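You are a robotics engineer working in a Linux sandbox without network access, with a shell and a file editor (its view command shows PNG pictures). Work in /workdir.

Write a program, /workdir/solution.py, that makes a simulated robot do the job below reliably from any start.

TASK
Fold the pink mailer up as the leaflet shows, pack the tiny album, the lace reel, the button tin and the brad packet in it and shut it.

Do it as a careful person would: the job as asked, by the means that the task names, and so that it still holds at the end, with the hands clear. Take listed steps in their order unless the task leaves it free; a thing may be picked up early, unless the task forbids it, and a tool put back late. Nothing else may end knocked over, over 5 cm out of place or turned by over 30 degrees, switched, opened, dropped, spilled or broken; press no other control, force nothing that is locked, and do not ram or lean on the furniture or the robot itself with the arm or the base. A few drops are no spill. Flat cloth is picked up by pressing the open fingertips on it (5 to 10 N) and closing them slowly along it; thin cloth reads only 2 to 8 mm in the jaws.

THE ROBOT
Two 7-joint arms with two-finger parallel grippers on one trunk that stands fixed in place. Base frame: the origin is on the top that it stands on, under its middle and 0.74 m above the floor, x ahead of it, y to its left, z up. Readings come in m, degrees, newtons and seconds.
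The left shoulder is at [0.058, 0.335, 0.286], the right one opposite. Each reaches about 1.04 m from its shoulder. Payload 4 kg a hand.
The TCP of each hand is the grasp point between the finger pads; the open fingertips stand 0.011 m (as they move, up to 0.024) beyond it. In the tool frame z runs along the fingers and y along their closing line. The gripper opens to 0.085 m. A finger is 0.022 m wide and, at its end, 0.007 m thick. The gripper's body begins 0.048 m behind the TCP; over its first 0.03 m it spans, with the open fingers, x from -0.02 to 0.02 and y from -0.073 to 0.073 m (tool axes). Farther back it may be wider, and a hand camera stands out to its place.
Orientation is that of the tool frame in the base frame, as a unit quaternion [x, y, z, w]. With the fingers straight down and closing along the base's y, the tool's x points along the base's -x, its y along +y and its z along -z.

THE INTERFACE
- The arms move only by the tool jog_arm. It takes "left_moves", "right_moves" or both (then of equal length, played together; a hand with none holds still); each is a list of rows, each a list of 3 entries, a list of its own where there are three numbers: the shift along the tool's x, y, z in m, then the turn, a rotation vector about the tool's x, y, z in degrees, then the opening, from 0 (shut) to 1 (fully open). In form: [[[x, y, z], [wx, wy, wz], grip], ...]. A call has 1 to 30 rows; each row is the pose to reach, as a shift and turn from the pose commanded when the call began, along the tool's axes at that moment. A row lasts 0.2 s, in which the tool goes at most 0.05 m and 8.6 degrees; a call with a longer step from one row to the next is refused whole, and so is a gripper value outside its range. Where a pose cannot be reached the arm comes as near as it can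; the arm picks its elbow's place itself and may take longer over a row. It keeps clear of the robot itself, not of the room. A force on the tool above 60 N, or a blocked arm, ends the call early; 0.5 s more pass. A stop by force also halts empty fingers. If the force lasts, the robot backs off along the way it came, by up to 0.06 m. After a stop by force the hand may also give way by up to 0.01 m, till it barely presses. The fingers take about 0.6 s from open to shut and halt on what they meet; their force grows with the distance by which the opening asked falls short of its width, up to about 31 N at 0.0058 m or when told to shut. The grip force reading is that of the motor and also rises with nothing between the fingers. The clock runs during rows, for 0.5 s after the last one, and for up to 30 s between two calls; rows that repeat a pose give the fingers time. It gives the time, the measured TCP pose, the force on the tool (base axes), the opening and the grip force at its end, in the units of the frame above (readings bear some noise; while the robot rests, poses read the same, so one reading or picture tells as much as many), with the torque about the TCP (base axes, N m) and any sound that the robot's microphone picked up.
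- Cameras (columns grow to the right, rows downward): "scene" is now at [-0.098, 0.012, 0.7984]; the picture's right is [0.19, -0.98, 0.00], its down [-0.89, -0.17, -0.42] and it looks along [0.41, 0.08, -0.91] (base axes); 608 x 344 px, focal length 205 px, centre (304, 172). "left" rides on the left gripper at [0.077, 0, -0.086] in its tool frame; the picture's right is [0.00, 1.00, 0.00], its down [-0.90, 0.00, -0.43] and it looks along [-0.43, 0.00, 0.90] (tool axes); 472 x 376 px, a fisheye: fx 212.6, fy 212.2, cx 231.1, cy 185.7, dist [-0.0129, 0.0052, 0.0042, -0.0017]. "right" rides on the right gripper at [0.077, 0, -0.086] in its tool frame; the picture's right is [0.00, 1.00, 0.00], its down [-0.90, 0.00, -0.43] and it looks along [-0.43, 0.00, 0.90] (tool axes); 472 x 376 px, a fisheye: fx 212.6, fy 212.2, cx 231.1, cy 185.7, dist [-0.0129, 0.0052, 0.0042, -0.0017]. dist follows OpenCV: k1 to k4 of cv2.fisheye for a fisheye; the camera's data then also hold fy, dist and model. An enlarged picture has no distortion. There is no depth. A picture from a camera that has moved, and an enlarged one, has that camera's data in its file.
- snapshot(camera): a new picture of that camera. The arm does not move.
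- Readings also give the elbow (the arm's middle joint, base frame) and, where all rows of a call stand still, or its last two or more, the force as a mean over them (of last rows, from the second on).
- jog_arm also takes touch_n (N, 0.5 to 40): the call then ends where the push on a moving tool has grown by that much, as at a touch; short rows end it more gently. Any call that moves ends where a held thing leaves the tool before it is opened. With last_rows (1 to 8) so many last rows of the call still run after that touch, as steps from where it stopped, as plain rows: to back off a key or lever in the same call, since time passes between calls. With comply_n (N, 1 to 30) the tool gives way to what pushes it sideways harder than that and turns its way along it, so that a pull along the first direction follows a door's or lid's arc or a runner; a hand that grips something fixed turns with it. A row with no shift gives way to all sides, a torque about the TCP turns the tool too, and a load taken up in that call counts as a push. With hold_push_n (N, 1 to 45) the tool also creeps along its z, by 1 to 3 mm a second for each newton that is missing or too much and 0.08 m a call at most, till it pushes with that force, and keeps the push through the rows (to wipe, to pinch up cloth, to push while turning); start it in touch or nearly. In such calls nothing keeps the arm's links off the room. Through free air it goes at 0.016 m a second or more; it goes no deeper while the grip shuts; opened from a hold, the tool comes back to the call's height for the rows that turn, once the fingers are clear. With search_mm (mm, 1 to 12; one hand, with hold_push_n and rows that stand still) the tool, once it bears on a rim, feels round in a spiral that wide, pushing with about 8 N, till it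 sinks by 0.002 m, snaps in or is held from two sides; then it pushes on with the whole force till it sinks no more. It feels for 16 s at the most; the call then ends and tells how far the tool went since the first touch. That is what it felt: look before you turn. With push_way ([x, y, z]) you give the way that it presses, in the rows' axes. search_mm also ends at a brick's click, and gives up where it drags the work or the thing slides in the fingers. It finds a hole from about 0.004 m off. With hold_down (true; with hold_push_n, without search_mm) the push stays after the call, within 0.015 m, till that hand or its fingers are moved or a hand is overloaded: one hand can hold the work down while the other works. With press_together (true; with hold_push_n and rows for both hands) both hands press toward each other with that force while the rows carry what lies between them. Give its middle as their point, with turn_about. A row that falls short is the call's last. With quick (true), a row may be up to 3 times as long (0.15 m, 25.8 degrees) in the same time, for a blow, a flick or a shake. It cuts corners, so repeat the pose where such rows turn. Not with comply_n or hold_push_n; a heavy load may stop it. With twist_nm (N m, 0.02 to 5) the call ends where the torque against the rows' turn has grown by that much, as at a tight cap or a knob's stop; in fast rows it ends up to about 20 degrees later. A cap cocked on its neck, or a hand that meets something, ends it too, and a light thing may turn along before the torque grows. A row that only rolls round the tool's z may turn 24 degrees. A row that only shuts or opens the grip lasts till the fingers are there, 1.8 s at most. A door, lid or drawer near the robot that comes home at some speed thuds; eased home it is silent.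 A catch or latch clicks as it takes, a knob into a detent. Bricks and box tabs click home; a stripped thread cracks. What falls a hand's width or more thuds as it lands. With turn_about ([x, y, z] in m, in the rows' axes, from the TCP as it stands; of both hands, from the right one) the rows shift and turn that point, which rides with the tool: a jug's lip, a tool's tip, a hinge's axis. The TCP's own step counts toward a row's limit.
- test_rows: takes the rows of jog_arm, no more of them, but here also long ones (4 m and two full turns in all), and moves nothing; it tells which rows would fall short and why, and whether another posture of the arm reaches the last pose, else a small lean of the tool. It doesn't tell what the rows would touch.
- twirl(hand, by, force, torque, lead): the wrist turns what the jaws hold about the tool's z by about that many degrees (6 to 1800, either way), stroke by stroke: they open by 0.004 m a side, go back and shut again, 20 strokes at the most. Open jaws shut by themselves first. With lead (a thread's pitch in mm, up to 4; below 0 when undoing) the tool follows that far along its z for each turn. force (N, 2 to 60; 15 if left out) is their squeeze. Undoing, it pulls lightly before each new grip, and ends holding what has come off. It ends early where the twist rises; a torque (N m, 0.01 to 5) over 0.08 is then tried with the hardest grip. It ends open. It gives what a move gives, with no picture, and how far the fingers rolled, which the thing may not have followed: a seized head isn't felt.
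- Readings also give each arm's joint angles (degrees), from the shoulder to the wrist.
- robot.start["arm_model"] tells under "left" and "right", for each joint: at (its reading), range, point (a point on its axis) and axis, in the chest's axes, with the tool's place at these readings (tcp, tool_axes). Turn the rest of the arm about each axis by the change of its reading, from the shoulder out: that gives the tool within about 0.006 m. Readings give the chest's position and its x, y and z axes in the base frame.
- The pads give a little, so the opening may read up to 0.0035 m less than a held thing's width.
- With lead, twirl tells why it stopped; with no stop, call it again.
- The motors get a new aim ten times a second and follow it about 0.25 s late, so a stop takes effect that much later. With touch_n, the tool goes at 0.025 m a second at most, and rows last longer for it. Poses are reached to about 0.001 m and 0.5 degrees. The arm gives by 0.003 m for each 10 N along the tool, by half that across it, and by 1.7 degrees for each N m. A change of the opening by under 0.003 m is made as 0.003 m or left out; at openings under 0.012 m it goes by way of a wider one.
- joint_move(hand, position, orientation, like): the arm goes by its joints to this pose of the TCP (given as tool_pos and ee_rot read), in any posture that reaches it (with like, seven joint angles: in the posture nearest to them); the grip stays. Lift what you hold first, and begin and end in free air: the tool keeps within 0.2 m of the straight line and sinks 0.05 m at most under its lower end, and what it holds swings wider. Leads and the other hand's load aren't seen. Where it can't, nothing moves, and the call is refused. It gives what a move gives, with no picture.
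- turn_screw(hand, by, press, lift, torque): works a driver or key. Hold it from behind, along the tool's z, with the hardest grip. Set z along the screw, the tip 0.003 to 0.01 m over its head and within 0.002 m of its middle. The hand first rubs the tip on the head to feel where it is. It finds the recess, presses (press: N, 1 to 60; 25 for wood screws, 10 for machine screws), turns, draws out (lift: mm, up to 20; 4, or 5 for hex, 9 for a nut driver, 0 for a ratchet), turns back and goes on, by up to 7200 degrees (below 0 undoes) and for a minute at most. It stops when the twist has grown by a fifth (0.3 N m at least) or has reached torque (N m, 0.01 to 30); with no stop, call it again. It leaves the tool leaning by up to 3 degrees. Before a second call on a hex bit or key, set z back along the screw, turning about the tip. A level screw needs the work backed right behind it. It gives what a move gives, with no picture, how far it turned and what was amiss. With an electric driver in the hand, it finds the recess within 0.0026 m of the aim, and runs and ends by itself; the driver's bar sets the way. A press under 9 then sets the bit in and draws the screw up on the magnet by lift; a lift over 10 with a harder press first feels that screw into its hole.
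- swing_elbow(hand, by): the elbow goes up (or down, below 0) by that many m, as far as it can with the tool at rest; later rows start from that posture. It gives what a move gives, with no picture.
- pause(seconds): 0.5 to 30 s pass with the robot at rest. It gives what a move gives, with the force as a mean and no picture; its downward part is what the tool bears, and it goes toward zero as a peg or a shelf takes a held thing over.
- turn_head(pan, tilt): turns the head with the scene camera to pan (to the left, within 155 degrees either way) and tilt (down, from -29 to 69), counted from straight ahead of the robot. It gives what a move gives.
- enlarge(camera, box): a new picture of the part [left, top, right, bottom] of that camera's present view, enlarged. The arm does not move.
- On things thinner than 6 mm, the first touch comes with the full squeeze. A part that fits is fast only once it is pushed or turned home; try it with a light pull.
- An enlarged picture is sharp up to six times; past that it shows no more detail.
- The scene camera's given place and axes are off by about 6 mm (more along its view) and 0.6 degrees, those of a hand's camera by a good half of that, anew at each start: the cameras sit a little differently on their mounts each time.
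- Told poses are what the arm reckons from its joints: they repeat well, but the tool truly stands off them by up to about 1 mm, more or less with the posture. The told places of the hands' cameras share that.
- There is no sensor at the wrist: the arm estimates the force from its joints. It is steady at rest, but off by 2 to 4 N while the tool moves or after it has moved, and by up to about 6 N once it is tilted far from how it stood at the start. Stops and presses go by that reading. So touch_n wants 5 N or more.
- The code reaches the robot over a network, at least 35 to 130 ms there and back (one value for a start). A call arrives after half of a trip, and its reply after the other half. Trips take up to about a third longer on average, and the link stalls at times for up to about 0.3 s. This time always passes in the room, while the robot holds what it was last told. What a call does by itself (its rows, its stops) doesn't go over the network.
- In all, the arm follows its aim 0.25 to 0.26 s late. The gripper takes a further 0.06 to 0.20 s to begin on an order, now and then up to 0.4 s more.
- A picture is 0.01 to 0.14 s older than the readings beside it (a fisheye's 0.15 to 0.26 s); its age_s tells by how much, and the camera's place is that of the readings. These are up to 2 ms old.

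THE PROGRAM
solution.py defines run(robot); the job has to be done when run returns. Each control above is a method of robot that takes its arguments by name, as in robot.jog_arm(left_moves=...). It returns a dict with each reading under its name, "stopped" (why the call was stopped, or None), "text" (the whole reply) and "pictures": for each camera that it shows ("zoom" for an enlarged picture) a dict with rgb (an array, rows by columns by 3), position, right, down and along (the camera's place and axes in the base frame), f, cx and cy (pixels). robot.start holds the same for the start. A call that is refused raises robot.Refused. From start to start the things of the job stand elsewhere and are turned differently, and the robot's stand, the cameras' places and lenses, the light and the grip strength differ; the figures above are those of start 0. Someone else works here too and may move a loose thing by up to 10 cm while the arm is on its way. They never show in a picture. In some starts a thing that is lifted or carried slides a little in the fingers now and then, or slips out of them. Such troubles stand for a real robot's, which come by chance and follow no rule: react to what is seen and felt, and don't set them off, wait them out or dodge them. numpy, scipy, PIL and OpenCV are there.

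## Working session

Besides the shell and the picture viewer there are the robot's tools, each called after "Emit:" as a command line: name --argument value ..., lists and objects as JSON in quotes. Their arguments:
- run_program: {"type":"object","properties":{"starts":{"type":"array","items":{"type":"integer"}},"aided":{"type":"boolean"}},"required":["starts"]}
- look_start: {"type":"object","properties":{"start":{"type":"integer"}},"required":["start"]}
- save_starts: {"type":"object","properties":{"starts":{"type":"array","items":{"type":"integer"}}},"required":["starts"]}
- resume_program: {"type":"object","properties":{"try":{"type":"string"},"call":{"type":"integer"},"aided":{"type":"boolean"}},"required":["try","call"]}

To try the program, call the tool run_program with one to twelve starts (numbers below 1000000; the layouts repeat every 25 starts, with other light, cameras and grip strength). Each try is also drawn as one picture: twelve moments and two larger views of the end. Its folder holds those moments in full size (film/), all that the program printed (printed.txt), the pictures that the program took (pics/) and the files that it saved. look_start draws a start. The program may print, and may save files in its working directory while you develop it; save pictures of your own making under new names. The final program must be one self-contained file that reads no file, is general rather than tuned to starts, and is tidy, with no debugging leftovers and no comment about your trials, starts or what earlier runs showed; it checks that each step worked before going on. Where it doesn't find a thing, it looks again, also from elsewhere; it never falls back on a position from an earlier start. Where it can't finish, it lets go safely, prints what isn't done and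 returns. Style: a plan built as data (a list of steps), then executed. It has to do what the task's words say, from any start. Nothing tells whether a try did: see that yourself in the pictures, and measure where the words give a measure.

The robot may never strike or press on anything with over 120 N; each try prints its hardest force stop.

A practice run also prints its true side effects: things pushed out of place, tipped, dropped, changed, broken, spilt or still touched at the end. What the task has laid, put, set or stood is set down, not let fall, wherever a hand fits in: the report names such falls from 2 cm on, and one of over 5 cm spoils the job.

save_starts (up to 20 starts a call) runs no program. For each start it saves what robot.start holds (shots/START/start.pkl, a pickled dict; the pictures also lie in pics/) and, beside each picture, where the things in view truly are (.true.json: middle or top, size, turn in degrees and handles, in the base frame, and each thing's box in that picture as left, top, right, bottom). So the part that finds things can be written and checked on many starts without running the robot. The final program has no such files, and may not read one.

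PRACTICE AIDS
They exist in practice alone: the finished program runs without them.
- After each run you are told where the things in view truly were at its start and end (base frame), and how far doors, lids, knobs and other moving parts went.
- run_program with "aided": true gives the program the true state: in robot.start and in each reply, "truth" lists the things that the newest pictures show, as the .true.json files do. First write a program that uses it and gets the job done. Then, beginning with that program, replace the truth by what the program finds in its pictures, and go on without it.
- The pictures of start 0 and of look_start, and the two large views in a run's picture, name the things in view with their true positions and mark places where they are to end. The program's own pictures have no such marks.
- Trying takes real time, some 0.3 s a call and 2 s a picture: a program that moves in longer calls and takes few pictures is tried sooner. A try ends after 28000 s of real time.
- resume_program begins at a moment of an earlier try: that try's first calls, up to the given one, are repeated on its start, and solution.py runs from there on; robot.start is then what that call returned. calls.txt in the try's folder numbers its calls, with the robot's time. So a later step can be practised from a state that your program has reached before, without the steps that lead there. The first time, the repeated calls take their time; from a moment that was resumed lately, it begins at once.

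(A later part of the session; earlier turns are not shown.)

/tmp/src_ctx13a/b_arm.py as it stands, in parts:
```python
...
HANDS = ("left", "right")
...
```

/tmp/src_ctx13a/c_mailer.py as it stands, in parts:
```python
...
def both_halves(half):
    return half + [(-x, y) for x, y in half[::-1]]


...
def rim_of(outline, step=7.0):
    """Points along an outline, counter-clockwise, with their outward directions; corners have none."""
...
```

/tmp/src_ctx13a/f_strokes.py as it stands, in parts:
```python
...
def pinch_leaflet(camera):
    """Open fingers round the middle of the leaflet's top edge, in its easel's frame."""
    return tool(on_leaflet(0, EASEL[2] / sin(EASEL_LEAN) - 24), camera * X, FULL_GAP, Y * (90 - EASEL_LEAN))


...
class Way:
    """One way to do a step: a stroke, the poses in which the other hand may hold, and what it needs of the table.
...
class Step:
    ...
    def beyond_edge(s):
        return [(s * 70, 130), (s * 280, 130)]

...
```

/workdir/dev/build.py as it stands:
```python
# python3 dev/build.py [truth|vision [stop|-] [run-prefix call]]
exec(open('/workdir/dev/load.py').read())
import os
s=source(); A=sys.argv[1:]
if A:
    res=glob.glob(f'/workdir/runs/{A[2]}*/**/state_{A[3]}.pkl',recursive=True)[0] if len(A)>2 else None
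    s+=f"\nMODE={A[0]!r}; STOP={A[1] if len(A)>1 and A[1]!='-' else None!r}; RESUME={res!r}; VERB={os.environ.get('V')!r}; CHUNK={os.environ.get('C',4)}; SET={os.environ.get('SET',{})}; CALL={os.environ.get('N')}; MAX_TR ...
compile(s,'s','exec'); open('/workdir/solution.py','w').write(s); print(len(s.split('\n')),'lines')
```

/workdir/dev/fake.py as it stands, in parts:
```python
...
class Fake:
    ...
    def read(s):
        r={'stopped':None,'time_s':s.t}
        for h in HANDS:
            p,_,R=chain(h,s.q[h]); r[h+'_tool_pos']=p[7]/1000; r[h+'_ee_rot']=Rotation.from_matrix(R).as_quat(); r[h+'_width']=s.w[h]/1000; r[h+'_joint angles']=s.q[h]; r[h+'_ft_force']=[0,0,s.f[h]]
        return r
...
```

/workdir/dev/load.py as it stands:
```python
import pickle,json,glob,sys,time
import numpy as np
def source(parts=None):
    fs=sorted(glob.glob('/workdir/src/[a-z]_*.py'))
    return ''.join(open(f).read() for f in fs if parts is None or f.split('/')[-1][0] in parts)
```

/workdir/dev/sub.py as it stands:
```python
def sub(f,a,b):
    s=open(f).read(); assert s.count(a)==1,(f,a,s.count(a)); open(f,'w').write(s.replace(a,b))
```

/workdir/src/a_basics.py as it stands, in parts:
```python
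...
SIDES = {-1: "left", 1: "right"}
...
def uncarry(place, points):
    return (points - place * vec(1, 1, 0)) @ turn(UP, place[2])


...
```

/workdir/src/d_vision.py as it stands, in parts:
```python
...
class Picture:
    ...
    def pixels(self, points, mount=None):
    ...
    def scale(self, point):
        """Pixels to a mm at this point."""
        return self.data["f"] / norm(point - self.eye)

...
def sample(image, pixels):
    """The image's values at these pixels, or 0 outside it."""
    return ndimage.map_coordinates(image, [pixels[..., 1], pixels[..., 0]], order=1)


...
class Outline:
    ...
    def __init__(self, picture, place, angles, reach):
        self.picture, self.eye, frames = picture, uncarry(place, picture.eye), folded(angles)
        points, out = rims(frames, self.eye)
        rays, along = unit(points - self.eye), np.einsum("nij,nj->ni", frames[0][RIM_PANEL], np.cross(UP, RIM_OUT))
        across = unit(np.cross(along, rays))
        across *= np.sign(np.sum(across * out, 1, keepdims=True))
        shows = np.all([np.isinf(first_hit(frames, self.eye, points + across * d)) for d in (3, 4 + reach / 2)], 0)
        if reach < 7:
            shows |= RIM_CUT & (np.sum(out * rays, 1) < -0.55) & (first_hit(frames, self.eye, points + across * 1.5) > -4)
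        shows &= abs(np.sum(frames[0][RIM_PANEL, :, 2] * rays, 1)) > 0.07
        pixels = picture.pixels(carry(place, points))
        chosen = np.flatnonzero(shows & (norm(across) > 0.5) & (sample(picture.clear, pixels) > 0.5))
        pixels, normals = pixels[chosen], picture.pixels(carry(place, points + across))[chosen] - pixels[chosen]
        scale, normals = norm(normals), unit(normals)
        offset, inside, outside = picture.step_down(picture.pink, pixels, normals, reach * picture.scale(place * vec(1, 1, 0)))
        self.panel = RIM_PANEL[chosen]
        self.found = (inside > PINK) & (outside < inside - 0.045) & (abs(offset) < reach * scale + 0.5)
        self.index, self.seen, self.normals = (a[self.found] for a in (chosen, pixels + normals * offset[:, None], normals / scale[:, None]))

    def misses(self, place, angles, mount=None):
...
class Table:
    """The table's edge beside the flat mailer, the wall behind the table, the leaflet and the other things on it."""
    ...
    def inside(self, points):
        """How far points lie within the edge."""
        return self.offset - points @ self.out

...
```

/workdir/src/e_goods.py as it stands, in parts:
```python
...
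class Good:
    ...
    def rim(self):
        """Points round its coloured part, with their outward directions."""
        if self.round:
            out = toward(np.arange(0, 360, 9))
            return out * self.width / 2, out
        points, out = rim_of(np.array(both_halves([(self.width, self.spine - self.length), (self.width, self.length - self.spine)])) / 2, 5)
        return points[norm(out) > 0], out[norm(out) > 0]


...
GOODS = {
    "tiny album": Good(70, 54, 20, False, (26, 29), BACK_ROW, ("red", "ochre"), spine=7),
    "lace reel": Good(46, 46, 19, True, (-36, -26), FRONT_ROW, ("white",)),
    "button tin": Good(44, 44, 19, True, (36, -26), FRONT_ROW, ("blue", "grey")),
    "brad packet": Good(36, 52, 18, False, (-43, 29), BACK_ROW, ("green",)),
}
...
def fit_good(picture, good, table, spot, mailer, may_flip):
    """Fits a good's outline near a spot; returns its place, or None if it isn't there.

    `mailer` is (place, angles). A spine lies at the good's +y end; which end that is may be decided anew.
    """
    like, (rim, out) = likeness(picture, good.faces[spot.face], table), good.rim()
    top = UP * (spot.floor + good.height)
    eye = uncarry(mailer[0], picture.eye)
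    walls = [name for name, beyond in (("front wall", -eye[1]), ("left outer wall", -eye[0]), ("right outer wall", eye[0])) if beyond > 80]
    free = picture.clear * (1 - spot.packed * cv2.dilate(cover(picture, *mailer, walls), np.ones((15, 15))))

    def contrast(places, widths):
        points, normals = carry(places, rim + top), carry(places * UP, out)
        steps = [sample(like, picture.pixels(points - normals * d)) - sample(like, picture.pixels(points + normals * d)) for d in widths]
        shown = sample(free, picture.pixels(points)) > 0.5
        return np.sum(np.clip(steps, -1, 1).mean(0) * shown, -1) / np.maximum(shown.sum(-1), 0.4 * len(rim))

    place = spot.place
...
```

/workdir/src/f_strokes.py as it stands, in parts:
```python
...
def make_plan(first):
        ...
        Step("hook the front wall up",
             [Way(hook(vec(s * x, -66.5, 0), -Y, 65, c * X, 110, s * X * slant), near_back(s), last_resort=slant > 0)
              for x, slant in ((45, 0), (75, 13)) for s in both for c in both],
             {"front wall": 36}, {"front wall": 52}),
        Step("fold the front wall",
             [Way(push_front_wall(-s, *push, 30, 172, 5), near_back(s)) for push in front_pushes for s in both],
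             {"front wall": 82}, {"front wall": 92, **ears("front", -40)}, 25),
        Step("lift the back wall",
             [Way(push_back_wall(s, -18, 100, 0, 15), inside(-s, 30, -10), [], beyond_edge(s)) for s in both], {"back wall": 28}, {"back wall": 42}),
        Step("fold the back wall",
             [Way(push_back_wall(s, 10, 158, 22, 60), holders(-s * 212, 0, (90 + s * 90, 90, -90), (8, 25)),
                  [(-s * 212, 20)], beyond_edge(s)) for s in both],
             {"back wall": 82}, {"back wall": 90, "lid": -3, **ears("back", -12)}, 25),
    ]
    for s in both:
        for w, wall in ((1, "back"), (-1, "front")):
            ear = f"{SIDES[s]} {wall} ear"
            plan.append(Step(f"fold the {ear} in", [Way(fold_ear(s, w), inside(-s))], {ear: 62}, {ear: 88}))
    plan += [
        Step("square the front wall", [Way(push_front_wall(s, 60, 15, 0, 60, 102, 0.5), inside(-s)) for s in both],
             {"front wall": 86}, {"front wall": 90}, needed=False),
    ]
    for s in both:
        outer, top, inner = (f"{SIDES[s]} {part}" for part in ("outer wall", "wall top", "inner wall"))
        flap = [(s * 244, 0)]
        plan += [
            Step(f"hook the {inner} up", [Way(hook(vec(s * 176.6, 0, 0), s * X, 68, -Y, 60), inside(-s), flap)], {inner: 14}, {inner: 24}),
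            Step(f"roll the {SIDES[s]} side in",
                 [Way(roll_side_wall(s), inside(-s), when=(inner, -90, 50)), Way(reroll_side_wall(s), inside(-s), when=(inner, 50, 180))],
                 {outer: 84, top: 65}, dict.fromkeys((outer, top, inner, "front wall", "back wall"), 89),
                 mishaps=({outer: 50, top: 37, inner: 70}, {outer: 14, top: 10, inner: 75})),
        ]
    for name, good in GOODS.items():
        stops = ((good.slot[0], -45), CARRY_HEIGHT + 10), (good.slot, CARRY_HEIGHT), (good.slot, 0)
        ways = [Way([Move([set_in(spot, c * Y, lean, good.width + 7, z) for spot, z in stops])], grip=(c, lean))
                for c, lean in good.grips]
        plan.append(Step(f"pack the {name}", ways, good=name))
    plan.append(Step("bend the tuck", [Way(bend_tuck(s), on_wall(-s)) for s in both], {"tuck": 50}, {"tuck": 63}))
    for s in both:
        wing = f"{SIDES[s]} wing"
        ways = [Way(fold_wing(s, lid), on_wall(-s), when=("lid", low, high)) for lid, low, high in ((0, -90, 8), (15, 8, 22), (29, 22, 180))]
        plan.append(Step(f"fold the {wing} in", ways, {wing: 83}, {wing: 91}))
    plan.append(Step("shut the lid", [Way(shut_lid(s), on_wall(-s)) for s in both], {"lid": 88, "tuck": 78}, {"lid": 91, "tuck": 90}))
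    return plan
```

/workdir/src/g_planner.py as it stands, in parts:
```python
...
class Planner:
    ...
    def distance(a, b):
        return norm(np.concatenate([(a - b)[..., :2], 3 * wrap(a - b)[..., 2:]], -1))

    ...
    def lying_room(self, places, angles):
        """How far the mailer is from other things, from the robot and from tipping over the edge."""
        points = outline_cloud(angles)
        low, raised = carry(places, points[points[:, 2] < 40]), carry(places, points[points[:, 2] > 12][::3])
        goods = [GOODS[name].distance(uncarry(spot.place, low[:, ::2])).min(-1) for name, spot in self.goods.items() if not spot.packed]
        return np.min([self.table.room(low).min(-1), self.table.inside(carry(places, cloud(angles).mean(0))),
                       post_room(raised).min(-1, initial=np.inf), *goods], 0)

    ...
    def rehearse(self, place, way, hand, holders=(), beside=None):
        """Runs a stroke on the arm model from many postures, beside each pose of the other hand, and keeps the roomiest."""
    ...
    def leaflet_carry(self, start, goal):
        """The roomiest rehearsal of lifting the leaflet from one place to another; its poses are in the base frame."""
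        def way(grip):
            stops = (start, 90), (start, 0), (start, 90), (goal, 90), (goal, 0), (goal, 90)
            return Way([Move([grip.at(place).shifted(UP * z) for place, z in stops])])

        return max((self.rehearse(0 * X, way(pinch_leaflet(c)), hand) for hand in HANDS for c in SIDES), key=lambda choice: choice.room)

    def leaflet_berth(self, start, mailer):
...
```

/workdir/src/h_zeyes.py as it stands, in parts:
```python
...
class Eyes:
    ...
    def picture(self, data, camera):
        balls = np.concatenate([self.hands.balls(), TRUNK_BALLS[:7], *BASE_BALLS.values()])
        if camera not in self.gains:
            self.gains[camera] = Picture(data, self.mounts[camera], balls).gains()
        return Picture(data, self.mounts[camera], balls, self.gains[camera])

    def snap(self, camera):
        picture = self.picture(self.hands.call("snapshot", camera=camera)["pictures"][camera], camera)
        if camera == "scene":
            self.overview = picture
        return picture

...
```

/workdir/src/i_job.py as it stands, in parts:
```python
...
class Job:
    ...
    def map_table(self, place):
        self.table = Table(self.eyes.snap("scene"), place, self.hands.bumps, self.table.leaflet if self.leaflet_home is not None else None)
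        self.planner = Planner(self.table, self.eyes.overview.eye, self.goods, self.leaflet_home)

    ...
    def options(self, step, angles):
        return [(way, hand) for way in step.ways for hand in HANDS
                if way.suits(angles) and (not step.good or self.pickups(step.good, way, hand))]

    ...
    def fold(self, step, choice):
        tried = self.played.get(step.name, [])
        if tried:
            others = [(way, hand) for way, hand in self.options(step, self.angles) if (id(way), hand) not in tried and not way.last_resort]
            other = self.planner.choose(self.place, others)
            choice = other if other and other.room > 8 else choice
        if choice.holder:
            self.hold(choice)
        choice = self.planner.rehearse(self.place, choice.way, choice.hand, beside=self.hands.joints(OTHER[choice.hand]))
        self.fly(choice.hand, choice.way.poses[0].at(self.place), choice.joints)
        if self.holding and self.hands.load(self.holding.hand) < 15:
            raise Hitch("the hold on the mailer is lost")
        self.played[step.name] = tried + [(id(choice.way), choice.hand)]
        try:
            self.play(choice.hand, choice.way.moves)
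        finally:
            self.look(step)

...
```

```bash
cd /workdir/src; python3 - <<'E'
exec(open('/workdir/dev/sub.py').read())
sub('d_vision.py','''        self.index, self.seen, self.normals = (a[self.found] for a in (chosen, pixels + normals * offset[:, None], normals / scale[:, None]))
''','''        self.index, self.seen = chosen[self.found], (pixels + normals * offset[:, None])[self.found]
        self.normals = (normals / scale[:, None])[self.found]
''')
sub('e_goods.py','''        points, out = rim_of(np.array(both_halves([(self.width, self.spine - self.length), (self.width, self.length - self.spine)])) / 2, 5)
''','''        x, y = self.width / 2, (self.length - self.spine) / 2
        points, out = rim_of(both_halves([(x, -y), (x, y)]), 5)
''')
sub('e_goods.py','''    walls = [name for name, beyond in (("front wall", -eye[1]), ("left outer wall", -eye[0]), ("right outer wall", eye[0])) if beyond > 80]
''','''    beyond = {"front wall": -eye[1], "left outer wall": -eye[0], "right outer wall": eye[0]}
    walls = [name for name in beyond if beyond[name] > 80]
''')
sub('e_goods.py','''        steps = [sample(like, picture.pixels(points - normals * d)) - sample(like, picture.pixels(points + normals * d)) for d in widths]
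''','''        steps = [sample(like, picture.pixels(points - normals * d)) - sample(like, picture.pixels(points + normals * d))
                 for d in widths]
''')
sub('f_strokes.py','''beyond_edge(s)) for s in both], {"back wall": 28}, {"back wall": 42}),''','''beyond_edge(s)) for s in both],
             {"back wall": 28}, {"back wall": 42}),''')
sub('f_strokes.py','''inside(-s), flap)], {inner: 14}, {inner: 24}),''','''inside(-s), flap)],
                 {inner: 14}, {inner: 24}),''')
sub('f_strokes.py','''when=(inner, -90, 50)), Way(reroll''','''when=(inner, -90, 50)),
                  Way(reroll''')
sub('f_strokes.py','''when=("lid", low, high)) for lid, low, high in''','''when=("lid", low, high))
                for lid, low, high in''')
sub('g_planner.py','''        goods = [GOODS[name].distance(uncarry(spot.place, low[:, ::2])).min(-1) for name, spot in self.goods.items() if not spot.packed]
''','''        goods = [GOODS[name].distance(uncarry(spot.place, low[:, ::2])).min(-1)
                 for name, spot in self.goods.items() if not spot.packed]
''')
sub('g_planner.py','''        return max((self.rehearse(0 * X, way(pinch_leaflet(c)), hand) for hand in HANDS for c in SIDES), key=lambda choice: choice.room)
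''','''        choices = [self.rehearse(0 * X, way(pinch_leaflet(c)), hand) for hand in HANDS for c in SIDES]
        return max(choices, key=lambda choice: choice.room)
''')
sub('i_job.py','''        self.table = Table(self.eyes.snap("scene"), place, self.hands.bumps, self.table.leaflet if self.leaflet_home is not None else None)
''','''        set_aside = self.table.leaflet if self.leaflet_home is not None else None
        self.table = Table(self.eyes.snap("scene"), place, self.hands.bumps, set_aside)
''')
sub('i_job.py','''            others = [(way, hand) for way, hand in self.options(step, self.angles) if (id(way), hand) not in tried and not way.last_resort]
''','''            others = [(way, hand) for way, hand in self.options(step, self.angles)
                      if (id(way), hand) not in tried and not way.last_resort]
''')
E
cd ..; python3 dev/build.py; sleep 420; cat /tmp/dryall.txt
```

```text
2270 lines
```

```bash
cd /workdir; for i in $(seq 55); do pgrep -f fake.py >/dev/null || break; sleep 10; done; cat /tmp/dryall.txt
```

```text
0 [312,-195,128] edge 492 cpu 33+26 sim 647 flights 114 hfwu:L9.  | r-1/0 a31 r27>[403,-279,270].....  | r-1/0 a31 r53>[423,-259,-70]..  | r1/0 a43 r21>[422,-19,-100].........  | r1/0 a91 r52>[422,21,280]..  
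1 [270,-137,56] edge 442 cpu 26+23 sim 664 flights 122..  | l1/0 a89 r20>[352,-160,-90]....  | r-1/0 a39 r55>[372,-100,310]..  | r1/0 a43 r51>[372,-100,-100]..  | r1/0 a46 r50>[372,40,270].......  | l1/0 a23 r52>[372,-260,-90]..  | l1/0 a23 r53>[372,-260,230].  
2 [346,-187,83] edge 491 cpu 32+24 sim 669 flights 126..  | r1/0 a24 r20>[402,-280,-90].....  | r-1/0 a28 r52>[422,-380,-80]....  | r-1/0 a32 r36>[421,-20,-100].......  | r-1/0 a83 r39>[422,-100,-80]..  
3 [372,-248,125] edge 542 cpu 37+25 sim 603 flights 106 hfwu:R9.  | r-1/0 a90 r25>[452,-58,270]..... frfei:R16...  | r1/0 a93 r65>[451,142,-90].........  
4 [289,-185,80] edge 443 cpu 26+27 sim 701 flights 127..  | r-1/0 a20 r21>[352,-221,-90]....  | l1/0 a40 r22>[372,-162,-50]...  | l1/0 a58 r25>[372,-222,-100]..  | r-1/0 a35 r25>[372,-82,320] rrsi:R18  | l1/0 a23 r35>[372,-262,-90] album:L19/130. tin:L12/64....  | l1/0 a23 r53>[372,-262,230].  
5 [250,-165,53] edge 442 cpu 26+20 sim 661 flights 125..  | l1/0 a83 r27>[352,-160,-90]....  | r-1/0 a39 r55>[372,-100,-50]..  | r1/0 a43 r51>[372,-100,-100]..  | r1/0 a46 r50>[372,40,270].......  | l1/0 a24 r52>[372,-260,-90]..  | l1/0 a24 r53>[372,-260,-130].  
6 [204,-138,143] edge 437 cpu 27+21 sim 698 flights 139..  | r1/0 a19 r27>[351,-436,-89]..... frfei:R18.  | r1/22 a37 r51>[371,-396,-99]..  | r-1/22 a29 r50>[366,44,271]......  | l1/0 a24 r52>[369,-256,-89]..  | l1/0 a24 r53>[369,-256,-129].  
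7 [244,-297,88] edge 442 cpu 27+25 sim 674 flights 124 hfwu:R9.  | r1/22 a31 r27>[353,-359,-90].....  | r1/22 a31 r52>[373,-399,-80]..  | r1/22 a38 r51>[373,-399,-100]..  | r1/0 a15 r32>[372,-39,-40]...  | l1/0 a36 r42>[372,-239,-80].....  | l1/0 a36 r53>[372,-219,-120].  
8 [255,-185,75] edge 494 cpu 32+22 sim 646 flights 121..  | r1/0 a25 r20>[403,-281,-90].....  | r-1/0 a29 r52>[423,-381,280]....  | r1/0 a43 r38>[424,-61,-50]..  | r1/0 a51 r50>[424,-161,-90]..... frwi:R18.  
9 [273,-261,69] edge 440 cpu 28+27 sim 682 flights 127..  | r1/22 a30 r27>[350,-360,-90].....  | r1/22 a30 r52>[370,-420,280]..  | r1/22 a37 r51>[370,-400,-100]..  | r1/22 a32 r25>[370,-40,320]..  | l1/0 a22 r38>[370,-260,-90]. tin:L12/30....  | l1/0 a22 r53>[370,-260,230].  
10 [200,-165,-176] edge 441 cpu 27+32 sim 683 flights 122. ffw:R15  | l1/-22 a33 r18>[354,-357,-90].....  | r1/22 a32 r52>[374,-397,-80]..  | r1/22 a38 r51>[374,-397,-100]..  | r1/22 a38 r48>[373,-237,310] rrsi:R11  | l1/-22 a76 r50>[373,-257,-90].. tin:L16/86....  | l1/0 a26 r53>[373,-257,-130].  
11 [169,-81,37] edge 342 cpu 17+22 sim 669 flights 111..  | l1/0 a106 r25>[319,-36,-105]...  | r-1/0 a92 r20>[404,49,-135].  | r-1/0 a79 r28>[503,120,-125]...  | r-1/0 a79 r27>[390,7,-135].  | l1/0 a89 r35>[602,219,-125]......  | l1/0 a89 r25>[432,106,-95]....  
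12 [299,-174,65] edge 492 cpu 33+22 sim 628 flights 117..  | r1/0 a23 r25>[401,-282,-90].....  | r-1/0 a28 r52>[420,-382,280].... rrsi:R15...  | r1/0 a36 r50>[421,-162,-90]... frwi:R17.  
13 [298,-162,100] edge 494 cpu 33+23 sim 665 flights 121..  | r-1/0 a51 r40>[383,-164,269]....  | r1/0 a23 r51>[421,-384,-91].....  | r-1/0 a34 r50>[424,-24,259].......  | r-1/0 a131 r39>[425,36,-81]..  
14 [213,-74,62] edge 340 cpu 17+22 sim 710 flights 131..  | l1/0 a103 r25>[332,-23,-105]...  | r-1/0 a103 r15>[403,48,-135].  | r-1/0 a115 r32>[488,104,-115]...  | r-1/0 a115 r29>[389,5,-135].  | r-1/0 a159 r63>[361,34,-135].  | r-1/0 a164 r45>[446,90,-95].........  
15 [322,-129,98] edge 541 cpu 37+23 sim 638 flights 115..  | r-1/0 a74 r20>[432,-158,270].....  | r1/0 a53 r45>[472,-318,-80]............  | r1/0 a58 r53>[472,-298,-110].  
16 [317,-195,88] edge 442 cpu 26+25 sim 697 flights 133..  | r1/0 a14 r20>[350,-422,-90].....  | r1/22 a53 r52>[370,-422,280]..  | r1/22 a37 r51>[370,-402,-100]..  | r1/22 a33 r32>[372,-62,320]....  | l1/0 a33 r47>[371,-242,-80]....  | l1/0 a33 r53>[371,-222,-120].  
17 [257,-251,97] edge 441 cpu 26+29 sim 709 flights 139 hfwu:R9.  | r-1/0 a22 r27>[351,-200,270]....  | r-1/0 a26 r35>[371,100,-90]...  | r-1/0 a96 r40>[371,-40,-90]..  | r-1/0 a23 r40>[371,260,-90].. reel:R12/12.  | r-1/0 a23 r40>[371,-120,-100]...  | r-1/0 a69 r22>[371,140,-80]..  
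18 [254,-181,-27] edge 392 cpu 17+20 sim 664 flights 125 hfwu:R11.  | l-1/0 a29 r21>[341,-301,-130]..  | r-1/22 a52 r25>[441,-301,-80]......  | r1/0 a48 r25>[440,-1,-90]..  | l1/0 a3 r40>[301,-281,-120].. tin:L14/34...  | l-1/0 a61 r21>[461,-301,250]..  
19 [214,-178,79] edge 442 cpu 28+25 sim 693 flights 128 hfwu:R9.  | r1/0 a15 r27>[353,-419,-90].....  | r1/22 a54 r52>[373,-399,-80]..  | r1/22 a38 r51>[373,-399,-100]..  | r1/0 a15 r20>[372,-39,-40].  | l1/0 a25 r35>[372,-259,-90].. tin:L15/26....  | l1/0 a25 r53>[372,-259,-130].  
20 [360,-261,118] edge 542 cpu 37+27 sim 620 flights 114 hfwu:R9.  | r-1/0 a81 r27>[453,-159,270].....  | r1/0 a66 r45>[472,-79,-90].... rrsi:R15.......  | r1/0 a68 r60>[412,-79,-90].  
21 [358,-247,144] edge 539 cpu 38+24 sim 624 flights 112..  | r-1/0 a49 r47>[432,-256,271].....  | r1/0 a41 r52>[472,-315,-79]............  | r1/0 a58 r53>[472,-295,-109].  
22 [245,-171,112] edge 442 cpu 29+28 sim 679 flights 120 hfwu:R9.  | r-1/0 a34 r27>[353,-178,270]....  | r1/0 a13 r51>[375,-397,-80]...  | r1/22 a39 r51>[375,-397,-100]..  | r1/0 a15 r30>[372,-37,-40].  | l1/0 a27 r47>[374,-257,-90].. tin:L16/41....  | l1/0 a27 r53>[374,-257,-130].  
24 [205,-105,106] edge 444 cpu 27+29 sim 673 flights 123 hfwu:R7.  | r-1/0 a38 r21>[354,-120,270]....  | r1/0 a30 r36>[374,-120,-50].. hliwu:L19  | r1/0 a38 r43>[374,-120,-100]. hriwu:R18  | r1/0 a40 r38>[374,20,310]...  | l1/0 a37 r50>[374,-240,-80].....  | l1/0 a37 r53>[374,-220,-120].  
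  
```

```bash
cd /workdir; export OMP_NUM_THREADS=1; (python3 dev/fake.py 3 2>&1 | tail -5 | cut -c1-300) & python3 dev/fake.py 110_ 2>&1 | tail -8 | cut -c1-300; wait; python3 dev/build.py; tail -5 solution.py; cp -r src /tmp/src_ctx13b
```

```text
  DRAG l-1/0 a24 room 5 -> [299, -303, -110] lbw:R44 
  DRAG l-1/0 a23 room 25 -> [258, -322, -120] fbw:R19 
  DRAG l1/-22 a31 room 16 -> [398, -323, -80] flbei:L48 flfei:L39 frbei:R48 
  DRAG r1/0 a27 room 25 -> [458, -323, -60] frfei:R43 hliwu:L122 
  DRAG r1/0 a27 room 25 -> [398, -323, -80] rlsi:L30 
  DRAG r-1/0 a19 room 20 -> [360, 37, -90] hriwu:R40 rrsi:R24 
  DRAG l-1/0 a63 room 35 -> [299, -283, -120] album:L31/115 reel:L74/132 tin:L14/25 packet:L100/119 bt:R51 flwi:L26 
  DRAG r-1/22 a56 room 27 -> [478, -323, -100] frwi:R30 sl:R29
3 [372, -248, 125] edge 542 cpu 36+23 sim 603 flights 106 hfwu:R9 ffw:L63 
  DRAG r-1/0 a90 room 25 -> [452, -58, 270] lbw:L58 fbw:L53 flbei:L48 flfei:L43 frbei:R48 frfei:R16 hliwu:L70 rlsi:L39 hriwu:R61 
  DRAG r1/0 a93 room 65 -> [451, 142, -90] rrsi:R39 album:R171/114 reel:R137/79 tin:R172/87 packet:R104/81 bt:R65 flwi:L28 frwi:R49 sl:L36
2270 lines
        except (GiveUp, Hitch, robot.Refused) as trouble:
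            print(f"Stopped: {trouble}.")
    left = [step.name for step in job.plan if step.needed and not job.done(step)]
    left += ["put the leaflet back"] * (job.leaflet_home is not None)
    print("Not done: " + "; ".join(left) if left else "The mailer is folded, packed and shut.")
```

Emit:
run_program --starts '[300,301,302,303,304,319]'

```text
start 300: the program ran to its end; ended at 939 s after 409 calls; force stops 0; side effects: none; picture: runs/117_start300/film.png
truly, at the start (base frame, m): pink mailer middle [0.312, -0.195, 0.002], turned 128.0 degrees; tiny album middle [0.343, 0.294, 0.014], turned -107.0 degrees; pink mailer inside top [0.309, -0.198, 0.003], turned 128.0 degrees; lace reel middle [0.314, 0.213, 0.014], turned -110.0 degrees; button tin middle [0.249, 0.327, 0.014], turned -118.0 degrees; brad packet middle [0.221, 0.25, 0.013], turned -114.0 degrees; pink mailer front wall middle [0.39, -0.135, 0.002], turned to 0.0 degrees (shut 90.0, open 0.0); pink mailer right front ear middle [0.307, -0.029, 0.002], turned to -0.0 degrees (shut 90.0, open 0.0); pink mailer left front ear middle [0.472, -0.242, 0.002], turned to -0.0 degrees (shut 90.0, open 0.0); pink mailer right outer wall middle [0.226, -0.084, 0.002], turned to 0.0 degrees (shut 90.0, open 0.0); pink mailer left outer wall middle [0.399, -0.307, 0.002], turned to 0.0 degrees (shut 90.0, open 0.0); pink mailer right wall top middle [0.204, -0.055, 0.002], turned to 0.0 degrees (shut 90.0, open 0.0); pink mailer left wall top middle [0.421, -0.335, 0.002], turned to 0.0 degrees (shut 90.0, open 0.0); wooden goods platter middle [0.282, 0.273, 0.005], turned -110.0 degrees; pink mailer right inner wall middle [0.182, -0.028, 0.002], turned to 0.0 degrees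 (shut 90.0, open 0.0); pink mailer back wall middle [0.234, -0.256, 0.002], turned to -0.0 degrees (shut 90.0, open 0.0)
truly, at the end (base frame, m): pink mailer inside top [0.425, 0.021, 0.003], turned -81.0 degrees; brad packet middle [0.443, 0.068, 0.012], turned 100.0 degrees; wooden goods platter middle [0.276, 0.287, 0.005], turned -111.0 degrees; pink mailer left wall top middle [0.404, 0.124, 0.067], turned to 90.4 degrees (shut 90.0, open 0.0)
truly, parts that move: pink mailer front wall turns from 90 (shut) to 0 (open) degrees: 0 at the start, 0 to 160.7 on the way, 89.2 at the end; pink mailer right front ear turns from 90 (shut) to 0 (open) degrees: -0 at the start, -76.6 to 151.9 on the way, 89.6 at the end; pink mailer left front ear turns from 90 (shut) to 0 (open) degrees: -0 at the start, -76.6 to 152.1 on the way, 89.6 at the end; pink mailer right outer wall turns from 90 (shut) to 0 (open) degrees: 0 at the start, -0.1 to 90.4 on the way, 89.6 at the end; pink mailer left outer wall turns from 90 (shut) to 0 (open) degrees: 0 at the start, -0.1 to 90.4 on the way, 89.6 at the end; pink mailer right wall top turns from 90 (shut) to 0 (open) degrees: 0 at the start, -0.5 to 94.8 on the way, 93.1 at the end; pink mailer left wall top turns from 90 (shut) to 0 (open) degrees: 0 at the start, -0.1 to 92.6 on the way, 90.4 at the end; pink mailer right inner wall turns from 90 (shut) to 0 (open) degrees: 0 at the start, 0 to 125.2 on the way, 86.3 at the end
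The mailer is folded, packed and shut.

start 301: the program ran to its end; ended at 958 s after 420 calls; force stops 0; side effects: none; picture: runs/117_start301/film.png
truly, at the start (base frame, m): pink mailer middle [0.27, -0.136, 0.002], turned 56.0 degrees; tiny album middle [0.204, 0.237, 0.014], turned 94.0 degrees; pink mailer inside top [0.267, -0.134, 0.003], turned 56.0 degrees; lace reel middle [0.203, 0.322, 0.014], turned 91.0 degrees; button tin middle [0.304, 0.239, 0.014], turned 83.0 degrees; brad packet middle [0.303, 0.321, 0.013], turned 87.0 degrees; pink mailer right wall top middle [0.369, 0.01, 0.002], turned to 0.0 degrees (shut 90.0, open 0.0); pink mailer right outer wall middle [0.349, -0.02, 0.002], turned to 0.0 degrees (shut 90.0, open 0.0); pink mailer right inner wall middle [0.389, 0.039, 0.002], turned to 0.0 degrees (shut 90.0, open 0.0); pink mailer right front ear middle [0.427, -0.079, 0.002], turned to -0.0 degrees (shut 90.0, open 0.0); pink mailer right back ear middle [0.264, 0.03, 0.002], turned to 0.0 degrees (shut 90.0, open 0.0); pink mailer front wall middle [0.352, -0.192, 0.002], turned to 0.0 degrees (shut 90.0, open 0.0); pink mailer back wall middle [0.188, -0.081, 0.002], turned to -0.0 degrees (shut 90.0, open 0.0); pink mailer right lid wing middle [0.174, 0.075, 0.002], turned to 0.0 degrees (shut 90.0, open 0.0); pink mailer lid middle [0.107, -0.027, 0.002], turned to 0.0 degrees (shut 90.0, open 0.0); wooden goods platter middle [0.254, 0.278, 0.005], turned 91.0 degrees
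truly, at the end (base frame, m): pink mailer middle [0.369, -0.262, 0.002], turned -130.0 degrees; pink mailer right wall top middle [0.302, -0.343, 0.066], turned to 91.2 degrees (shut 90.0, open 0.0); pink mailer lid middle [0.37, -0.262, 0.064], turned to 90.9 degrees (shut 90.0, open 0.0); pink mailer back wall middle [0.42, -0.304, 0.034], turned to 91.1 degrees (shut 90.0, open 0.0); pink mailer right lid wing middle [0.308, -0.335, 0.04], turned to 94.2 degrees (shut 90.0, open 0.0); pink mailer right inner wall middle [0.305, -0.34, 0.034], turned to 88.1 degrees (shut 90.0, open 0.0); pink mailer right outer wall middle [0.3, -0.346, 0.034], turned to 89.6 degrees (shut 90.0, open 0.0); pink mailer left wall top middle [0.437, -0.181, 0.066], turned to 92.8 degrees (shut 90.0, open 0.0); pink mailer left lid wing middle [0.43, -0.188, 0.04], turned to 93.5 degrees (shut 90.0, open 0.0); pink mailer tuck flap middle [0.32, -0.221, 0.033], turned to 88.7 degrees (shut 90.0, open 0.0); pink mailer front wall middle [0.318, -0.219, 0.034], turned to 89.2 degrees (shut 90.0, open 0.0); pink mailer left inner wall middle [0.434, -0.184, 0.034], turned to 86.6 degrees (shut 90.0, open 0.0); pink mailer left outer wall middle [0.439, -0.179, 0.034], turned to 89.6 degrees (shut 90.0, open 0.0); wooden goods platter middle [0.262, 0.279, 0.005], turned 89.0 degrees
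truly, parts that move: pink mailer right wall top turns from 90 (shut) to 0 (open) degrees: 0 at the start, -0.6 to 93.1 on the way, 91.2 at the end; pink mailer right outer wall turns from 90 (shut) to 0 (open) degrees: 0 at the start, -0.1 to 90.5 on the way, 89.6 at the end; pink mailer right inner wall turns from 90 (shut) to 0 (open) degrees: 0 at the start, 0 to 125.1 on the way, 88.1 at the end; pink mailer right front ear turns from 90 (shut) to 0 (open) degrees: -0 at the start, -77.3 to 152.2 on the way, 89.6 at the end; pink mailer right back ear turns from 90 (shut) to 0 (open) degrees: 0 at the start, -36.6 to 149.4 on the way, 89.6 at the end; pink mailer front wall turns from 90 (shut) to 0 (open) degrees: 0 at the start, 0 to 160.9 on the way, 89.2 at the end; pink mailer back wall turns from 90 (shut) to 0 (open) degrees: -0 at the start, -0.3 to 150 on the way, 91.1 at the end; pink mailer right lid wing turns from 90 (shut) to 0 (open) degrees: 0 at the start, -21.2 to 163.8 on the way, 94.2 at the end
The mailer is folded, packed and shut.

start 302: the program ran to its end; ended at 961 s after 409 calls; force stops 0; side effects: none; picture: runs/117_start302/film.png
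truly, at the start (base frame, m): pink mailer middle [0.346, -0.187, 0.002], turned 83.0 degrees; tiny album middle [0.319, 0.229, 0.014], turned -103.0 degrees; pink mailer inside top [0.342, -0.187, 0.003], turned 83.0 degrees; lace reel middle [0.295, 0.147, 0.014], turned -106.0 degrees; button tin middle [0.223, 0.256, 0.014], turned -114.0 degrees; brad packet middle [0.2, 0.178, 0.013], turned -110.0 degrees; pink mailer front wall middle [0.444, -0.199, 0.002], turned to 0.0 degrees (shut 90.0, open 0.0); pink mailer right front ear middle [0.46, -0.065, 0.002], turned to -0.0 degrees (shut 90.0, open 0.0); pink mailer right outer wall middle [0.363, -0.047, 0.002], turned to 0.0 degrees (shut 90.0, open 0.0); pink mailer right wall top middle [0.368, -0.012, 0.002], turned to 0.0 degrees (shut 90.0, open 0.0); pink mailer right inner wall middle [0.372, 0.023, 0.002], turned to 0.0 degrees (shut 90.0, open 0.0); pink mailer left front ear middle [0.427, -0.333, 0.002], turned to -0.0 degrees (shut 90.0, open 0.0); pink mailer back wall middle [0.248, -0.175, 0.002], turned to -0.0 degrees (shut 90.0, open 0.0); wooden goods platter middle [0.26, 0.204, 0.005], turned -106.0 degrees; pink mailer right back ear middle [0.266, -0.042, 0.002], turned to 0.0 degrees (shut 90.0, open 0.0); pink mailer left outer wall middle [0.329, -0.327, 0.002], turned to 0.0 degrees (shut 90.0, open 0.0)
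truly, at the end (base frame, m): pink mailer right wall top middle [0.438, -0.227, 0.066], turned to 92.6 degrees (shut 90.0, open 0.0); pink mailer right outer wall middle [0.438, -0.231, 0.034], turned to 89.6 degrees (shut 90.0, open 0.0); pink mailer right lid wing middle [0.436, -0.218, 0.04], turned to 94.0 degrees (shut 90.0, open 0.0); pink mailer right inner wall middle [0.437, -0.224, 0.034], turned to 86.8 degrees (shut 90.0, open 0.0); pink mailer lid middle [0.422, -0.123, 0.064], turned to 90.8 degrees (shut 90.0, open 0.0)
truly, parts that move: pink mailer front wall turns from 90 (shut) to 0 (open) degrees: 0 at the start, 0 to 160.4 on the way, 89.2 at the end; pink mailer right front ear turns from 90 (shut) to 0 (open) degrees: -0 at the start, -75.7 to 151.6 on the way, 89.6 at the end; pink mailer right outer wall turns from 90 (shut) to 0 (open) degrees: 0 at the start, -0.1 to 90.4 on the way, 89.6 at the end; pink mailer right wall top turns from 90 (shut) to 0 (open) degrees: 0 at the start, -0.6 to 94.6 on the way, 92.6 at the end; pink mailer right inner wall turns from 90 (shut) to 0 (open) degrees: 0 at the start, 0 to 125.6 on the way, 86.8 at the end; pink mailer left front ear turns from 90 (shut) to 0 (open) degrees: -0 at the start, -75.7 to 151.2 on the way, 89.6 at the end; pink mailer back wall turns from 90 (shut) to 0 (open) degrees: -0 at the start, -0.3 to 147.3 on the way, 91.1 at the end; pink mailer right back ear turns from 90 (shut) to 0 (open) degrees: 0 at the start, -27.6 to 151.3 on the way, 89.6 at the end
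The mailer is folded, packed and shut.

start 303: the program ran to its end; ended at 924 s after 406 calls; force stops 0; side effects: none; picture: runs/117_start303/film.png
truly, at the start (base frame, m): pink mailer middle [0.372, -0.248, 0.002], turned 125.0 degrees; tiny album middle [0.276, 0.124, 0.014], turned -154.0 degrees; pink mailer inside top [0.369, -0.25, 0.003], turned 125.0 degrees; lace reel middle [0.197, 0.091, 0.014], turned -157.0 degrees; button tin middle [0.237, 0.216, 0.014], turned -165.0 degrees; brad packet middle [0.161, 0.184, 0.013], turned -161.0 degrees; pink mailer front wall middle [0.454, -0.191, 0.002], turned to 0.0 degrees (shut 90.0, open 0.0); pink mailer right front ear middle [0.376, -0.081, 0.002], turned to -0.0 degrees (shut 90.0, open 0.0); pink mailer right outer wall middle [0.292, -0.132, 0.002], turned to 0.0 degrees (shut 90.0, open 0.0); pink mailer left front ear middle [0.53, -0.303, 0.002], turned to -0.0 degrees (shut 90.0, open 0.0); wooden goods platter middle [0.219, 0.154, 0.005], turned -157.0 degrees; pink mailer right wall top middle [0.272, -0.103, 0.002], turned to 0.0 degrees (shut 90.0, open 0.0); pink mailer back wall middle [0.291, -0.304, 0.002], turned to -0.0 degrees (shut 90.0, open 0.0); pink mailer left outer wall middle [0.453, -0.364, 0.002], turned to 0.0 degrees (shut 90.0, open 0.0); pink mailer right inner wall middle [0.251, -0.074, 0.002], turned to 0.0 degrees (shut 90.0, open 0.0); pink mailer right back ear middle [0.215, -0.193, 0.002], turned to 0.0 degrees (shut 90.0, open 0.0)
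truly, at the end (base frame, m): pink mailer middle [0.45, 0.143, 0.002], turned -89.0 degrees; tiny album middle [0.48, 0.115, 0.013], turned -178.0 degrees; pink mailer inside top [0.454, 0.143, 0.003], turned -89.0 degrees; lace reel middle [0.424, 0.179, 0.013], turned -141.0 degrees; button tin middle [0.424, 0.107, 0.013], turned 151.0 degrees; brad packet middle [0.48, 0.187, 0.012], turned 91.0 degrees; pink mailer left wall top middle [0.448, 0.248, 0.067], turned to 89.2 degrees (shut 90.0, open 0.0); pink mailer left outer wall middle [0.448, 0.251, 0.034], turned to 89.6 degrees (shut 90.0, open 0.0); pink mailer left lid wing middle [0.448, 0.239, 0.04], turned to 93.0 degrees (shut 90.0, open 0.0); pink mailer left inner wall middle [0.448, 0.244, 0.035], turned to 90.2 degrees (shut 90.0, open 0.0); pink mailer left front ear middle [0.411, 0.247, 0.033], turned to 89.6 degrees (shut 90.0, open 0.0); pink mailer left back ear middle [0.484, 0.249, 0.032], turned to 89.6 degrees (shut 90.0, open 0.0); pink mailer lid middle [0.451, 0.143, 0.064], turned to 90.9 degrees (shut 90.0, open 0.0)
truly, parts that move: pink mailer front wall turns from 90 (shut) to 0 (open) degrees: 0 at the start, 0 to 160 on the way, 89.2 at the end; pink mailer right front ear turns from 90 (shut) to 0 (open) degrees: -0 at the start, -74.3 to 153.4 on the way, 89.6 at the end; pink mailer right outer wall turns from 90 (shut) to 0 (open) degrees: 0 at the start, -0.1 to 90.4 on the way, 89.6 at the end; pink mailer left front ear turns from 90 (shut) to 0 (open) degrees: -0 at the start, -74.3 to 151.1 on the way, 89.6 at the end; pink mailer right wall top turns from 90 (shut) to 0 (open) degrees: 0 at the start, -0.4 to 94.7 on the way, 93.1 at the end; pink mailer back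 wall turns from 90 (shut) to 0 (open) degrees: -0 at the start, -0.4 to 147.9 on the way, 91.1 at the end; pink mailer left outer wall turns from 90 (shut) to 0 (open) degrees: 0 at the start, -0.1 to 90.4 on the way, 89.6 at the end; pink mailer right inner wall turns from 90 (shut) to 0 (open) degrees: 0 at the start, 0 to 124.3 on the way, 86.2 at the end
The mailer is folded, packed and shut.

start 304: the program ran to its end; ended at 1082 s after 431 calls; force stops 0; side effects: none; picture: runs/117_start304/film.png
truly, at the start (base frame, m): pink mailer middle [0.289, -0.185, 0.002], turned 80.0 degrees; tiny album middle [0.342, 0.11, 0.014], turned 168.0 degrees; pink mailer inside top [0.285, -0.185, 0.003], turned 80.0 degrees; lace reel middle [0.26, 0.131, 0.014], turned 165.0 degrees; button tin middle [0.367, 0.206, 0.014], turned 157.0 degrees; brad packet middle [0.288, 0.227, 0.013], turned 161.0 degrees; pink mailer front wall middle [0.386, -0.202, 0.002], turned to 0.0 degrees (shut 90.0, open 0.0); pink mailer right front ear middle [0.408, -0.069, 0.002], turned to -0.0 degrees (shut 90.0, open 0.0); pink mailer left front ear middle [0.363, -0.335, 0.002], turned to -0.0 degrees (shut 90.0, open 0.0); wooden goods platter middle [0.316, 0.168, 0.005], turned 165.0 degrees; pink mailer right outer wall middle [0.312, -0.046, 0.002], turned to 0.0 degrees (shut 90.0, open 0.0); pink mailer left outer wall middle [0.265, -0.324, 0.002], turned to 0.0 degrees (shut 90.0, open 0.0); pink mailer right wall top middle [0.318, -0.011, 0.002], turned to 0.0 degrees (shut 90.0, open 0.0); pink mailer left wall top middle [0.259, -0.36, 0.002], turned to 0.0 degrees (shut 90.0, open 0.0); pink mailer right inner wall middle [0.324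, 0.024, 0.002], turned to 0.0 degrees (shut 90.0, open 0.0); pink mailer left inner wall middle [0.253, -0.394, 0.002], turned to 0.0 degrees (shut 90.0, open 0.0)
truly, at the end (base frame, m): pink mailer middle [0.373, -0.261, 0.002], turned -130.0 degrees; pink mailer right wall top middle [0.306, -0.342, 0.066], turned to 92.2 degrees (shut 90.0, open 0.0); pink mailer lid middle [0.373, -0.261, 0.064], turned to 90.9 degrees (shut 90.0, open 0.0); pink mailer back wall middle [0.424, -0.303, 0.034], turned to 91.1 degrees (shut 90.0, open 0.0); pink mailer right lid wing middle [0.312, -0.334, 0.04], turned to 94.7 degrees (shut 90.0, open 0.0); pink mailer right inner wall middle [0.308, -0.339, 0.034], turned to 87.2 degrees (shut 90.0, open 0.0); pink mailer right outer wall middle [0.304, -0.344, 0.034], turned to 89.6 degrees (shut 90.0, open 0.0); pink mailer left wall top middle [0.441, -0.18, 0.066], turned to 92.6 degrees (shut 90.0, open 0.0); pink mailer left lid wing middle [0.434, -0.187, 0.04], turned to 92.6 degrees (shut 90.0, open 0.0); pink mailer tuck flap middle [0.324, -0.22, 0.033], turned to 88.8 degrees (shut 90.0, open 0.0); pink mailer front wall middle [0.322, -0.218, 0.034], turned to 89.2 degrees (shut 90.0, open 0.0); pink mailer left inner wall middle [0.438, -0.183, 0.034], turned to 86.8 degrees (shut 90.0, open 0.0); pink mailer left outer wall middle [0.443, -0.178, 0.034], turned to 89.6 degrees (shut 90.0, open 0.0)
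truly, parts that move: pink mailer front wall turns from 90 (shut) to 0 (open) degrees: 0 at the start, 0 to 160.1 on the way, 89.2 at the end; pink mailer right front ear turns from 90 (shut) to 0 (open) degrees: -0 at the start, -74.8 to 150.5 on the way, 89.6 at the end; pink mailer left front ear turns from 90 (shut) to 0 (open) degrees: -0 at the start, -74.8 to 150.9 on the way, 89.6 at the end; pink mailer right outer wall turns from 90 (shut) to 0 (open) degrees: 0 at the start, -0.1 to 90.4 on the way, 89.6 at the end; pink mailer left outer wall turns from 90 (shut) to 0 (open) degrees: 0 at the start, -0.1 to 90.4 on the way, 89.6 at the end; pink mailer right wall top turns from 90 (shut) to 0 (open) degrees: 0 at the start, -0.4 to 94.1 on the way, 92.2 at the end; pink mailer left wall top turns from 90 (shut) to 0 (open) degrees: 0 at the start, -0.1 to 94.7 on the way, 92.6 at the end; pink mailer right inner wall turns from 90 (shut) to 0 (open) degrees: 0 at the start, 0 to 125.2 on the way, 87.2 at the end
The mailer is folded, packed and shut.

start 319: the program ran to its end; ended at 1042 s after 474 calls; force stops 0; side effects: none; picture: runs/117_start319/film.png
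truly, at the start (base frame, m): pink mailer middle [0.214, -0.178, 0.002], turned 79.0 degrees; tiny album middle [0.369, 0.149, 0.014], turned -178.0 degrees; pink mailer inside top [0.21, -0.177, 0.003], turned 79.0 degrees; lace reel middle [0.284, 0.149, 0.014], turned 179.0 degrees; button tin middle [0.37, 0.249, 0.014], turned 171.0 degrees; brad packet middle [0.288, 0.249, 0.013], turned 175.0 degrees; pink mailer front wall middle [0.311, -0.197, 0.002], turned to 0.0 degrees (shut 90.0, open 0.0); pink mailer right front ear middle [0.336, -0.065, 0.002], turned to -0.0 degrees (shut 90.0, open 0.0); wooden goods platter middle [0.33, 0.199, 0.005], turned 179.0 degrees; pink mailer left front ear middle [0.284, -0.329, 0.002], turned to -0.0 degrees (shut 90.0, open 0.0); pink mailer right outer wall middle [0.241, -0.04, 0.002], turned to 0.0 degrees (shut 90.0, open 0.0); pink mailer right wall top middle [0.248, -0.005, 0.002], turned to 0.0 degrees (shut 90.0, open 0.0); pink mailer right inner wall middle [0.255, 0.03, 0.002], turned to 0.0 degrees (shut 90.0, open 0.0); pink mailer left outer wall middle [0.187, -0.317, 0.002], turned to 0.0 degrees (shut 90.0, open 0.0); pink mailer back wall middle [0.117, -0.159, 0.002], turned to -0.0 degrees (shut 90.0, open 0.0); pink mailer left wall top middle [0.18, -0.352, 0.002], turned to 0.0 degrees (shut 90.0, open 0.0)
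truly, at the end (base frame, m): pink mailer right wall top middle [0.311, -0.33, 0.066], turned to 91.6 degrees (shut 90.0, open 0.0); pink mailer lid middle [0.365, -0.239, 0.064], turned to 90.9 degrees (shut 90.0, open 0.0); pink mailer right lid wing middle [0.316, -0.321, 0.04], turned to 94.6 degrees (shut 90.0, open 0.0); pink mailer back wall middle [0.421, -0.273, 0.034], turned to 91.1 degrees (shut 90.0, open 0.0); pink mailer right outer wall middle [0.309, -0.333, 0.034], turned to 89.6 degrees (shut 90.0, open 0.0); pink mailer right inner wall middle [0.313, -0.327, 0.034], turned to 87.8 degrees (shut 90.0, open 0.0); pink mailer left wall top middle [0.418, -0.149, 0.067], turned to 88.1 degrees (shut 90.0, open 0.0); pink mailer tuck flap middle [0.309, -0.207, 0.033], turned to 88.8 degrees (shut 90.0, open 0.0); pink mailer front wall middle [0.307, -0.205, 0.034], turned to 89.2 degrees (shut 90.0, open 0.0); pink mailer left lid wing middle [0.413, -0.157, 0.04], turned to 93.0 degrees (shut 90.0, open 0.0); pink mailer left inner wall middle [0.416, -0.152, 0.035], turned to 91.3 degrees (shut 90.0, open 0.0); pink mailer left outer wall middle [0.42, -0.146, 0.034], turned to 89.6 degrees (shut 90.0, open 0.0)
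truly, parts that move: pink mailer front wall turns from 90 (shut) to 0 (open) degrees: 0 at the start, 0 to 159 on the way, 89.2 at the end; pink mailer right front ear turns from 90 (shut) to 0 (open) degrees: -0 at the start, -71.2 to 159 on the way, 89.6 at the end; pink mailer left front ear turns from 90 (shut) to 0 (open) degrees: -0 at the start, -71.2 to 152.2 on the way, 89.6 at the end; pink mailer right outer wall turns from 90 (shut) to 0 (open) degrees: 0 at the start, -0.1 to 90.5 on the way, 89.6 at the end; pink mailer right wall top turns from 90 (shut) to 0 (open) degrees: 0 at the start, -0.5 to 94.4 on the way, 91.6 at the end; pink mailer right inner wall turns from 90 (shut) to 0 (open) degrees: 0 at the start, 0 to 127.9 on the way, 87.8 at the end; pink mailer left outer wall turns from 90 (shut) to 0 (open) degrees: 0 at the start, -0.1 to 90.4 on the way, 89.6 at the end; pink mailer back wall turns from 90 (shut) to 0 (open) degrees: -0 at the start, -0.8 to 146.5 on the way, 91.1 at the end
shut the lid: the hold on the mailer did not take
shut the lid: the hold on the mailer did not take
shut the lid: the hold on the mailer did not take
The mailer is folded, packed and shut.
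```

```bash
cd /workdir; ls runs/117_start319/film runs/117_start319 | head -30; tail -75 runs/117_start319/calls.txt | awk '{printf "%s:%s ", $1, $4}'; echo; ls runs/117_start319/pics/*.png | tail -24 | xargs -n1 basename | tr '\n' ' '
```

```text
runs/117_start319:
calls.txt
film
film.png
pics
printed.txt
solution.py

runs/117_start319/film:
00_0s.png
01_42s.png
02_62s.png
03_129s.png
04_168s.png
05_261s.png
06_325s.png
07_450s.png
08_558s.png
09_771s.png
10_907s.png
11_1042s.png
400:joint_move 401:joint_move 402:jog_arm 403:jog_arm 404:pause 405:jog_arm 406:enlarge 407:jog_arm 408:joint_move 409:jog_arm 410:enlarge 411:jog_arm 412:jog_arm 413:enlarge 414:joint_move 415:joint_move 416:joint_move 417:jog_arm 418:jog_arm 419:pause 420:jog_arm 421:enlarge 422:jog_arm 423:joint_move 424:joint_move 425:joint_move 426:joint_move 427:joint_move 428:jog_arm 429:enlarge 430:jog_arm 431:jog_arm 432:jog_arm 433:enlarge 434:joint_move 435:joint_move 436:joint_move 437:enlarge 438:jog_arm 439:jog_arm 440:jog_arm 441:enlarge 442:joint_move 443:enlarge 444:jog_arm 445:jog_arm 446:jog_arm 447:enlarge 448:joint_move 449:enlarge 450:jog_arm 451:jog_arm 452:jog_arm 453:enlarge 454:joint_move 455:enlarge 456:jog_arm 457:jog_arm 458:enlarge 459:joint_move 460:jog_arm 461:jog_arm 462:jog_arm 463:jog_arm 464:jog_arm 465:jog_arm 466:jog_arm 467:jog_arm 468:joint_move 469:joint_move 470:enlarge 471:snapshot 472:jog_arm 473:joint_move 474:joint_move 
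407_zoom.png 409_left.png 416_zoom.png 425_zoom.png 426_zoom.png 428_zoom.png 432_zoom.png 437_zoom.png 448_zoom.png 452_zoom.png 455_zoom.png 463_zoom.png 472_zoom.png 476_zoom.png 480_zoom.png 484_zoom.png 486_zoom.png 490_zoom.png 492_zoom.png 496_zoom.png 498_zoom.png 501_zoom.png 514_zoom.png 515_left.png 
```

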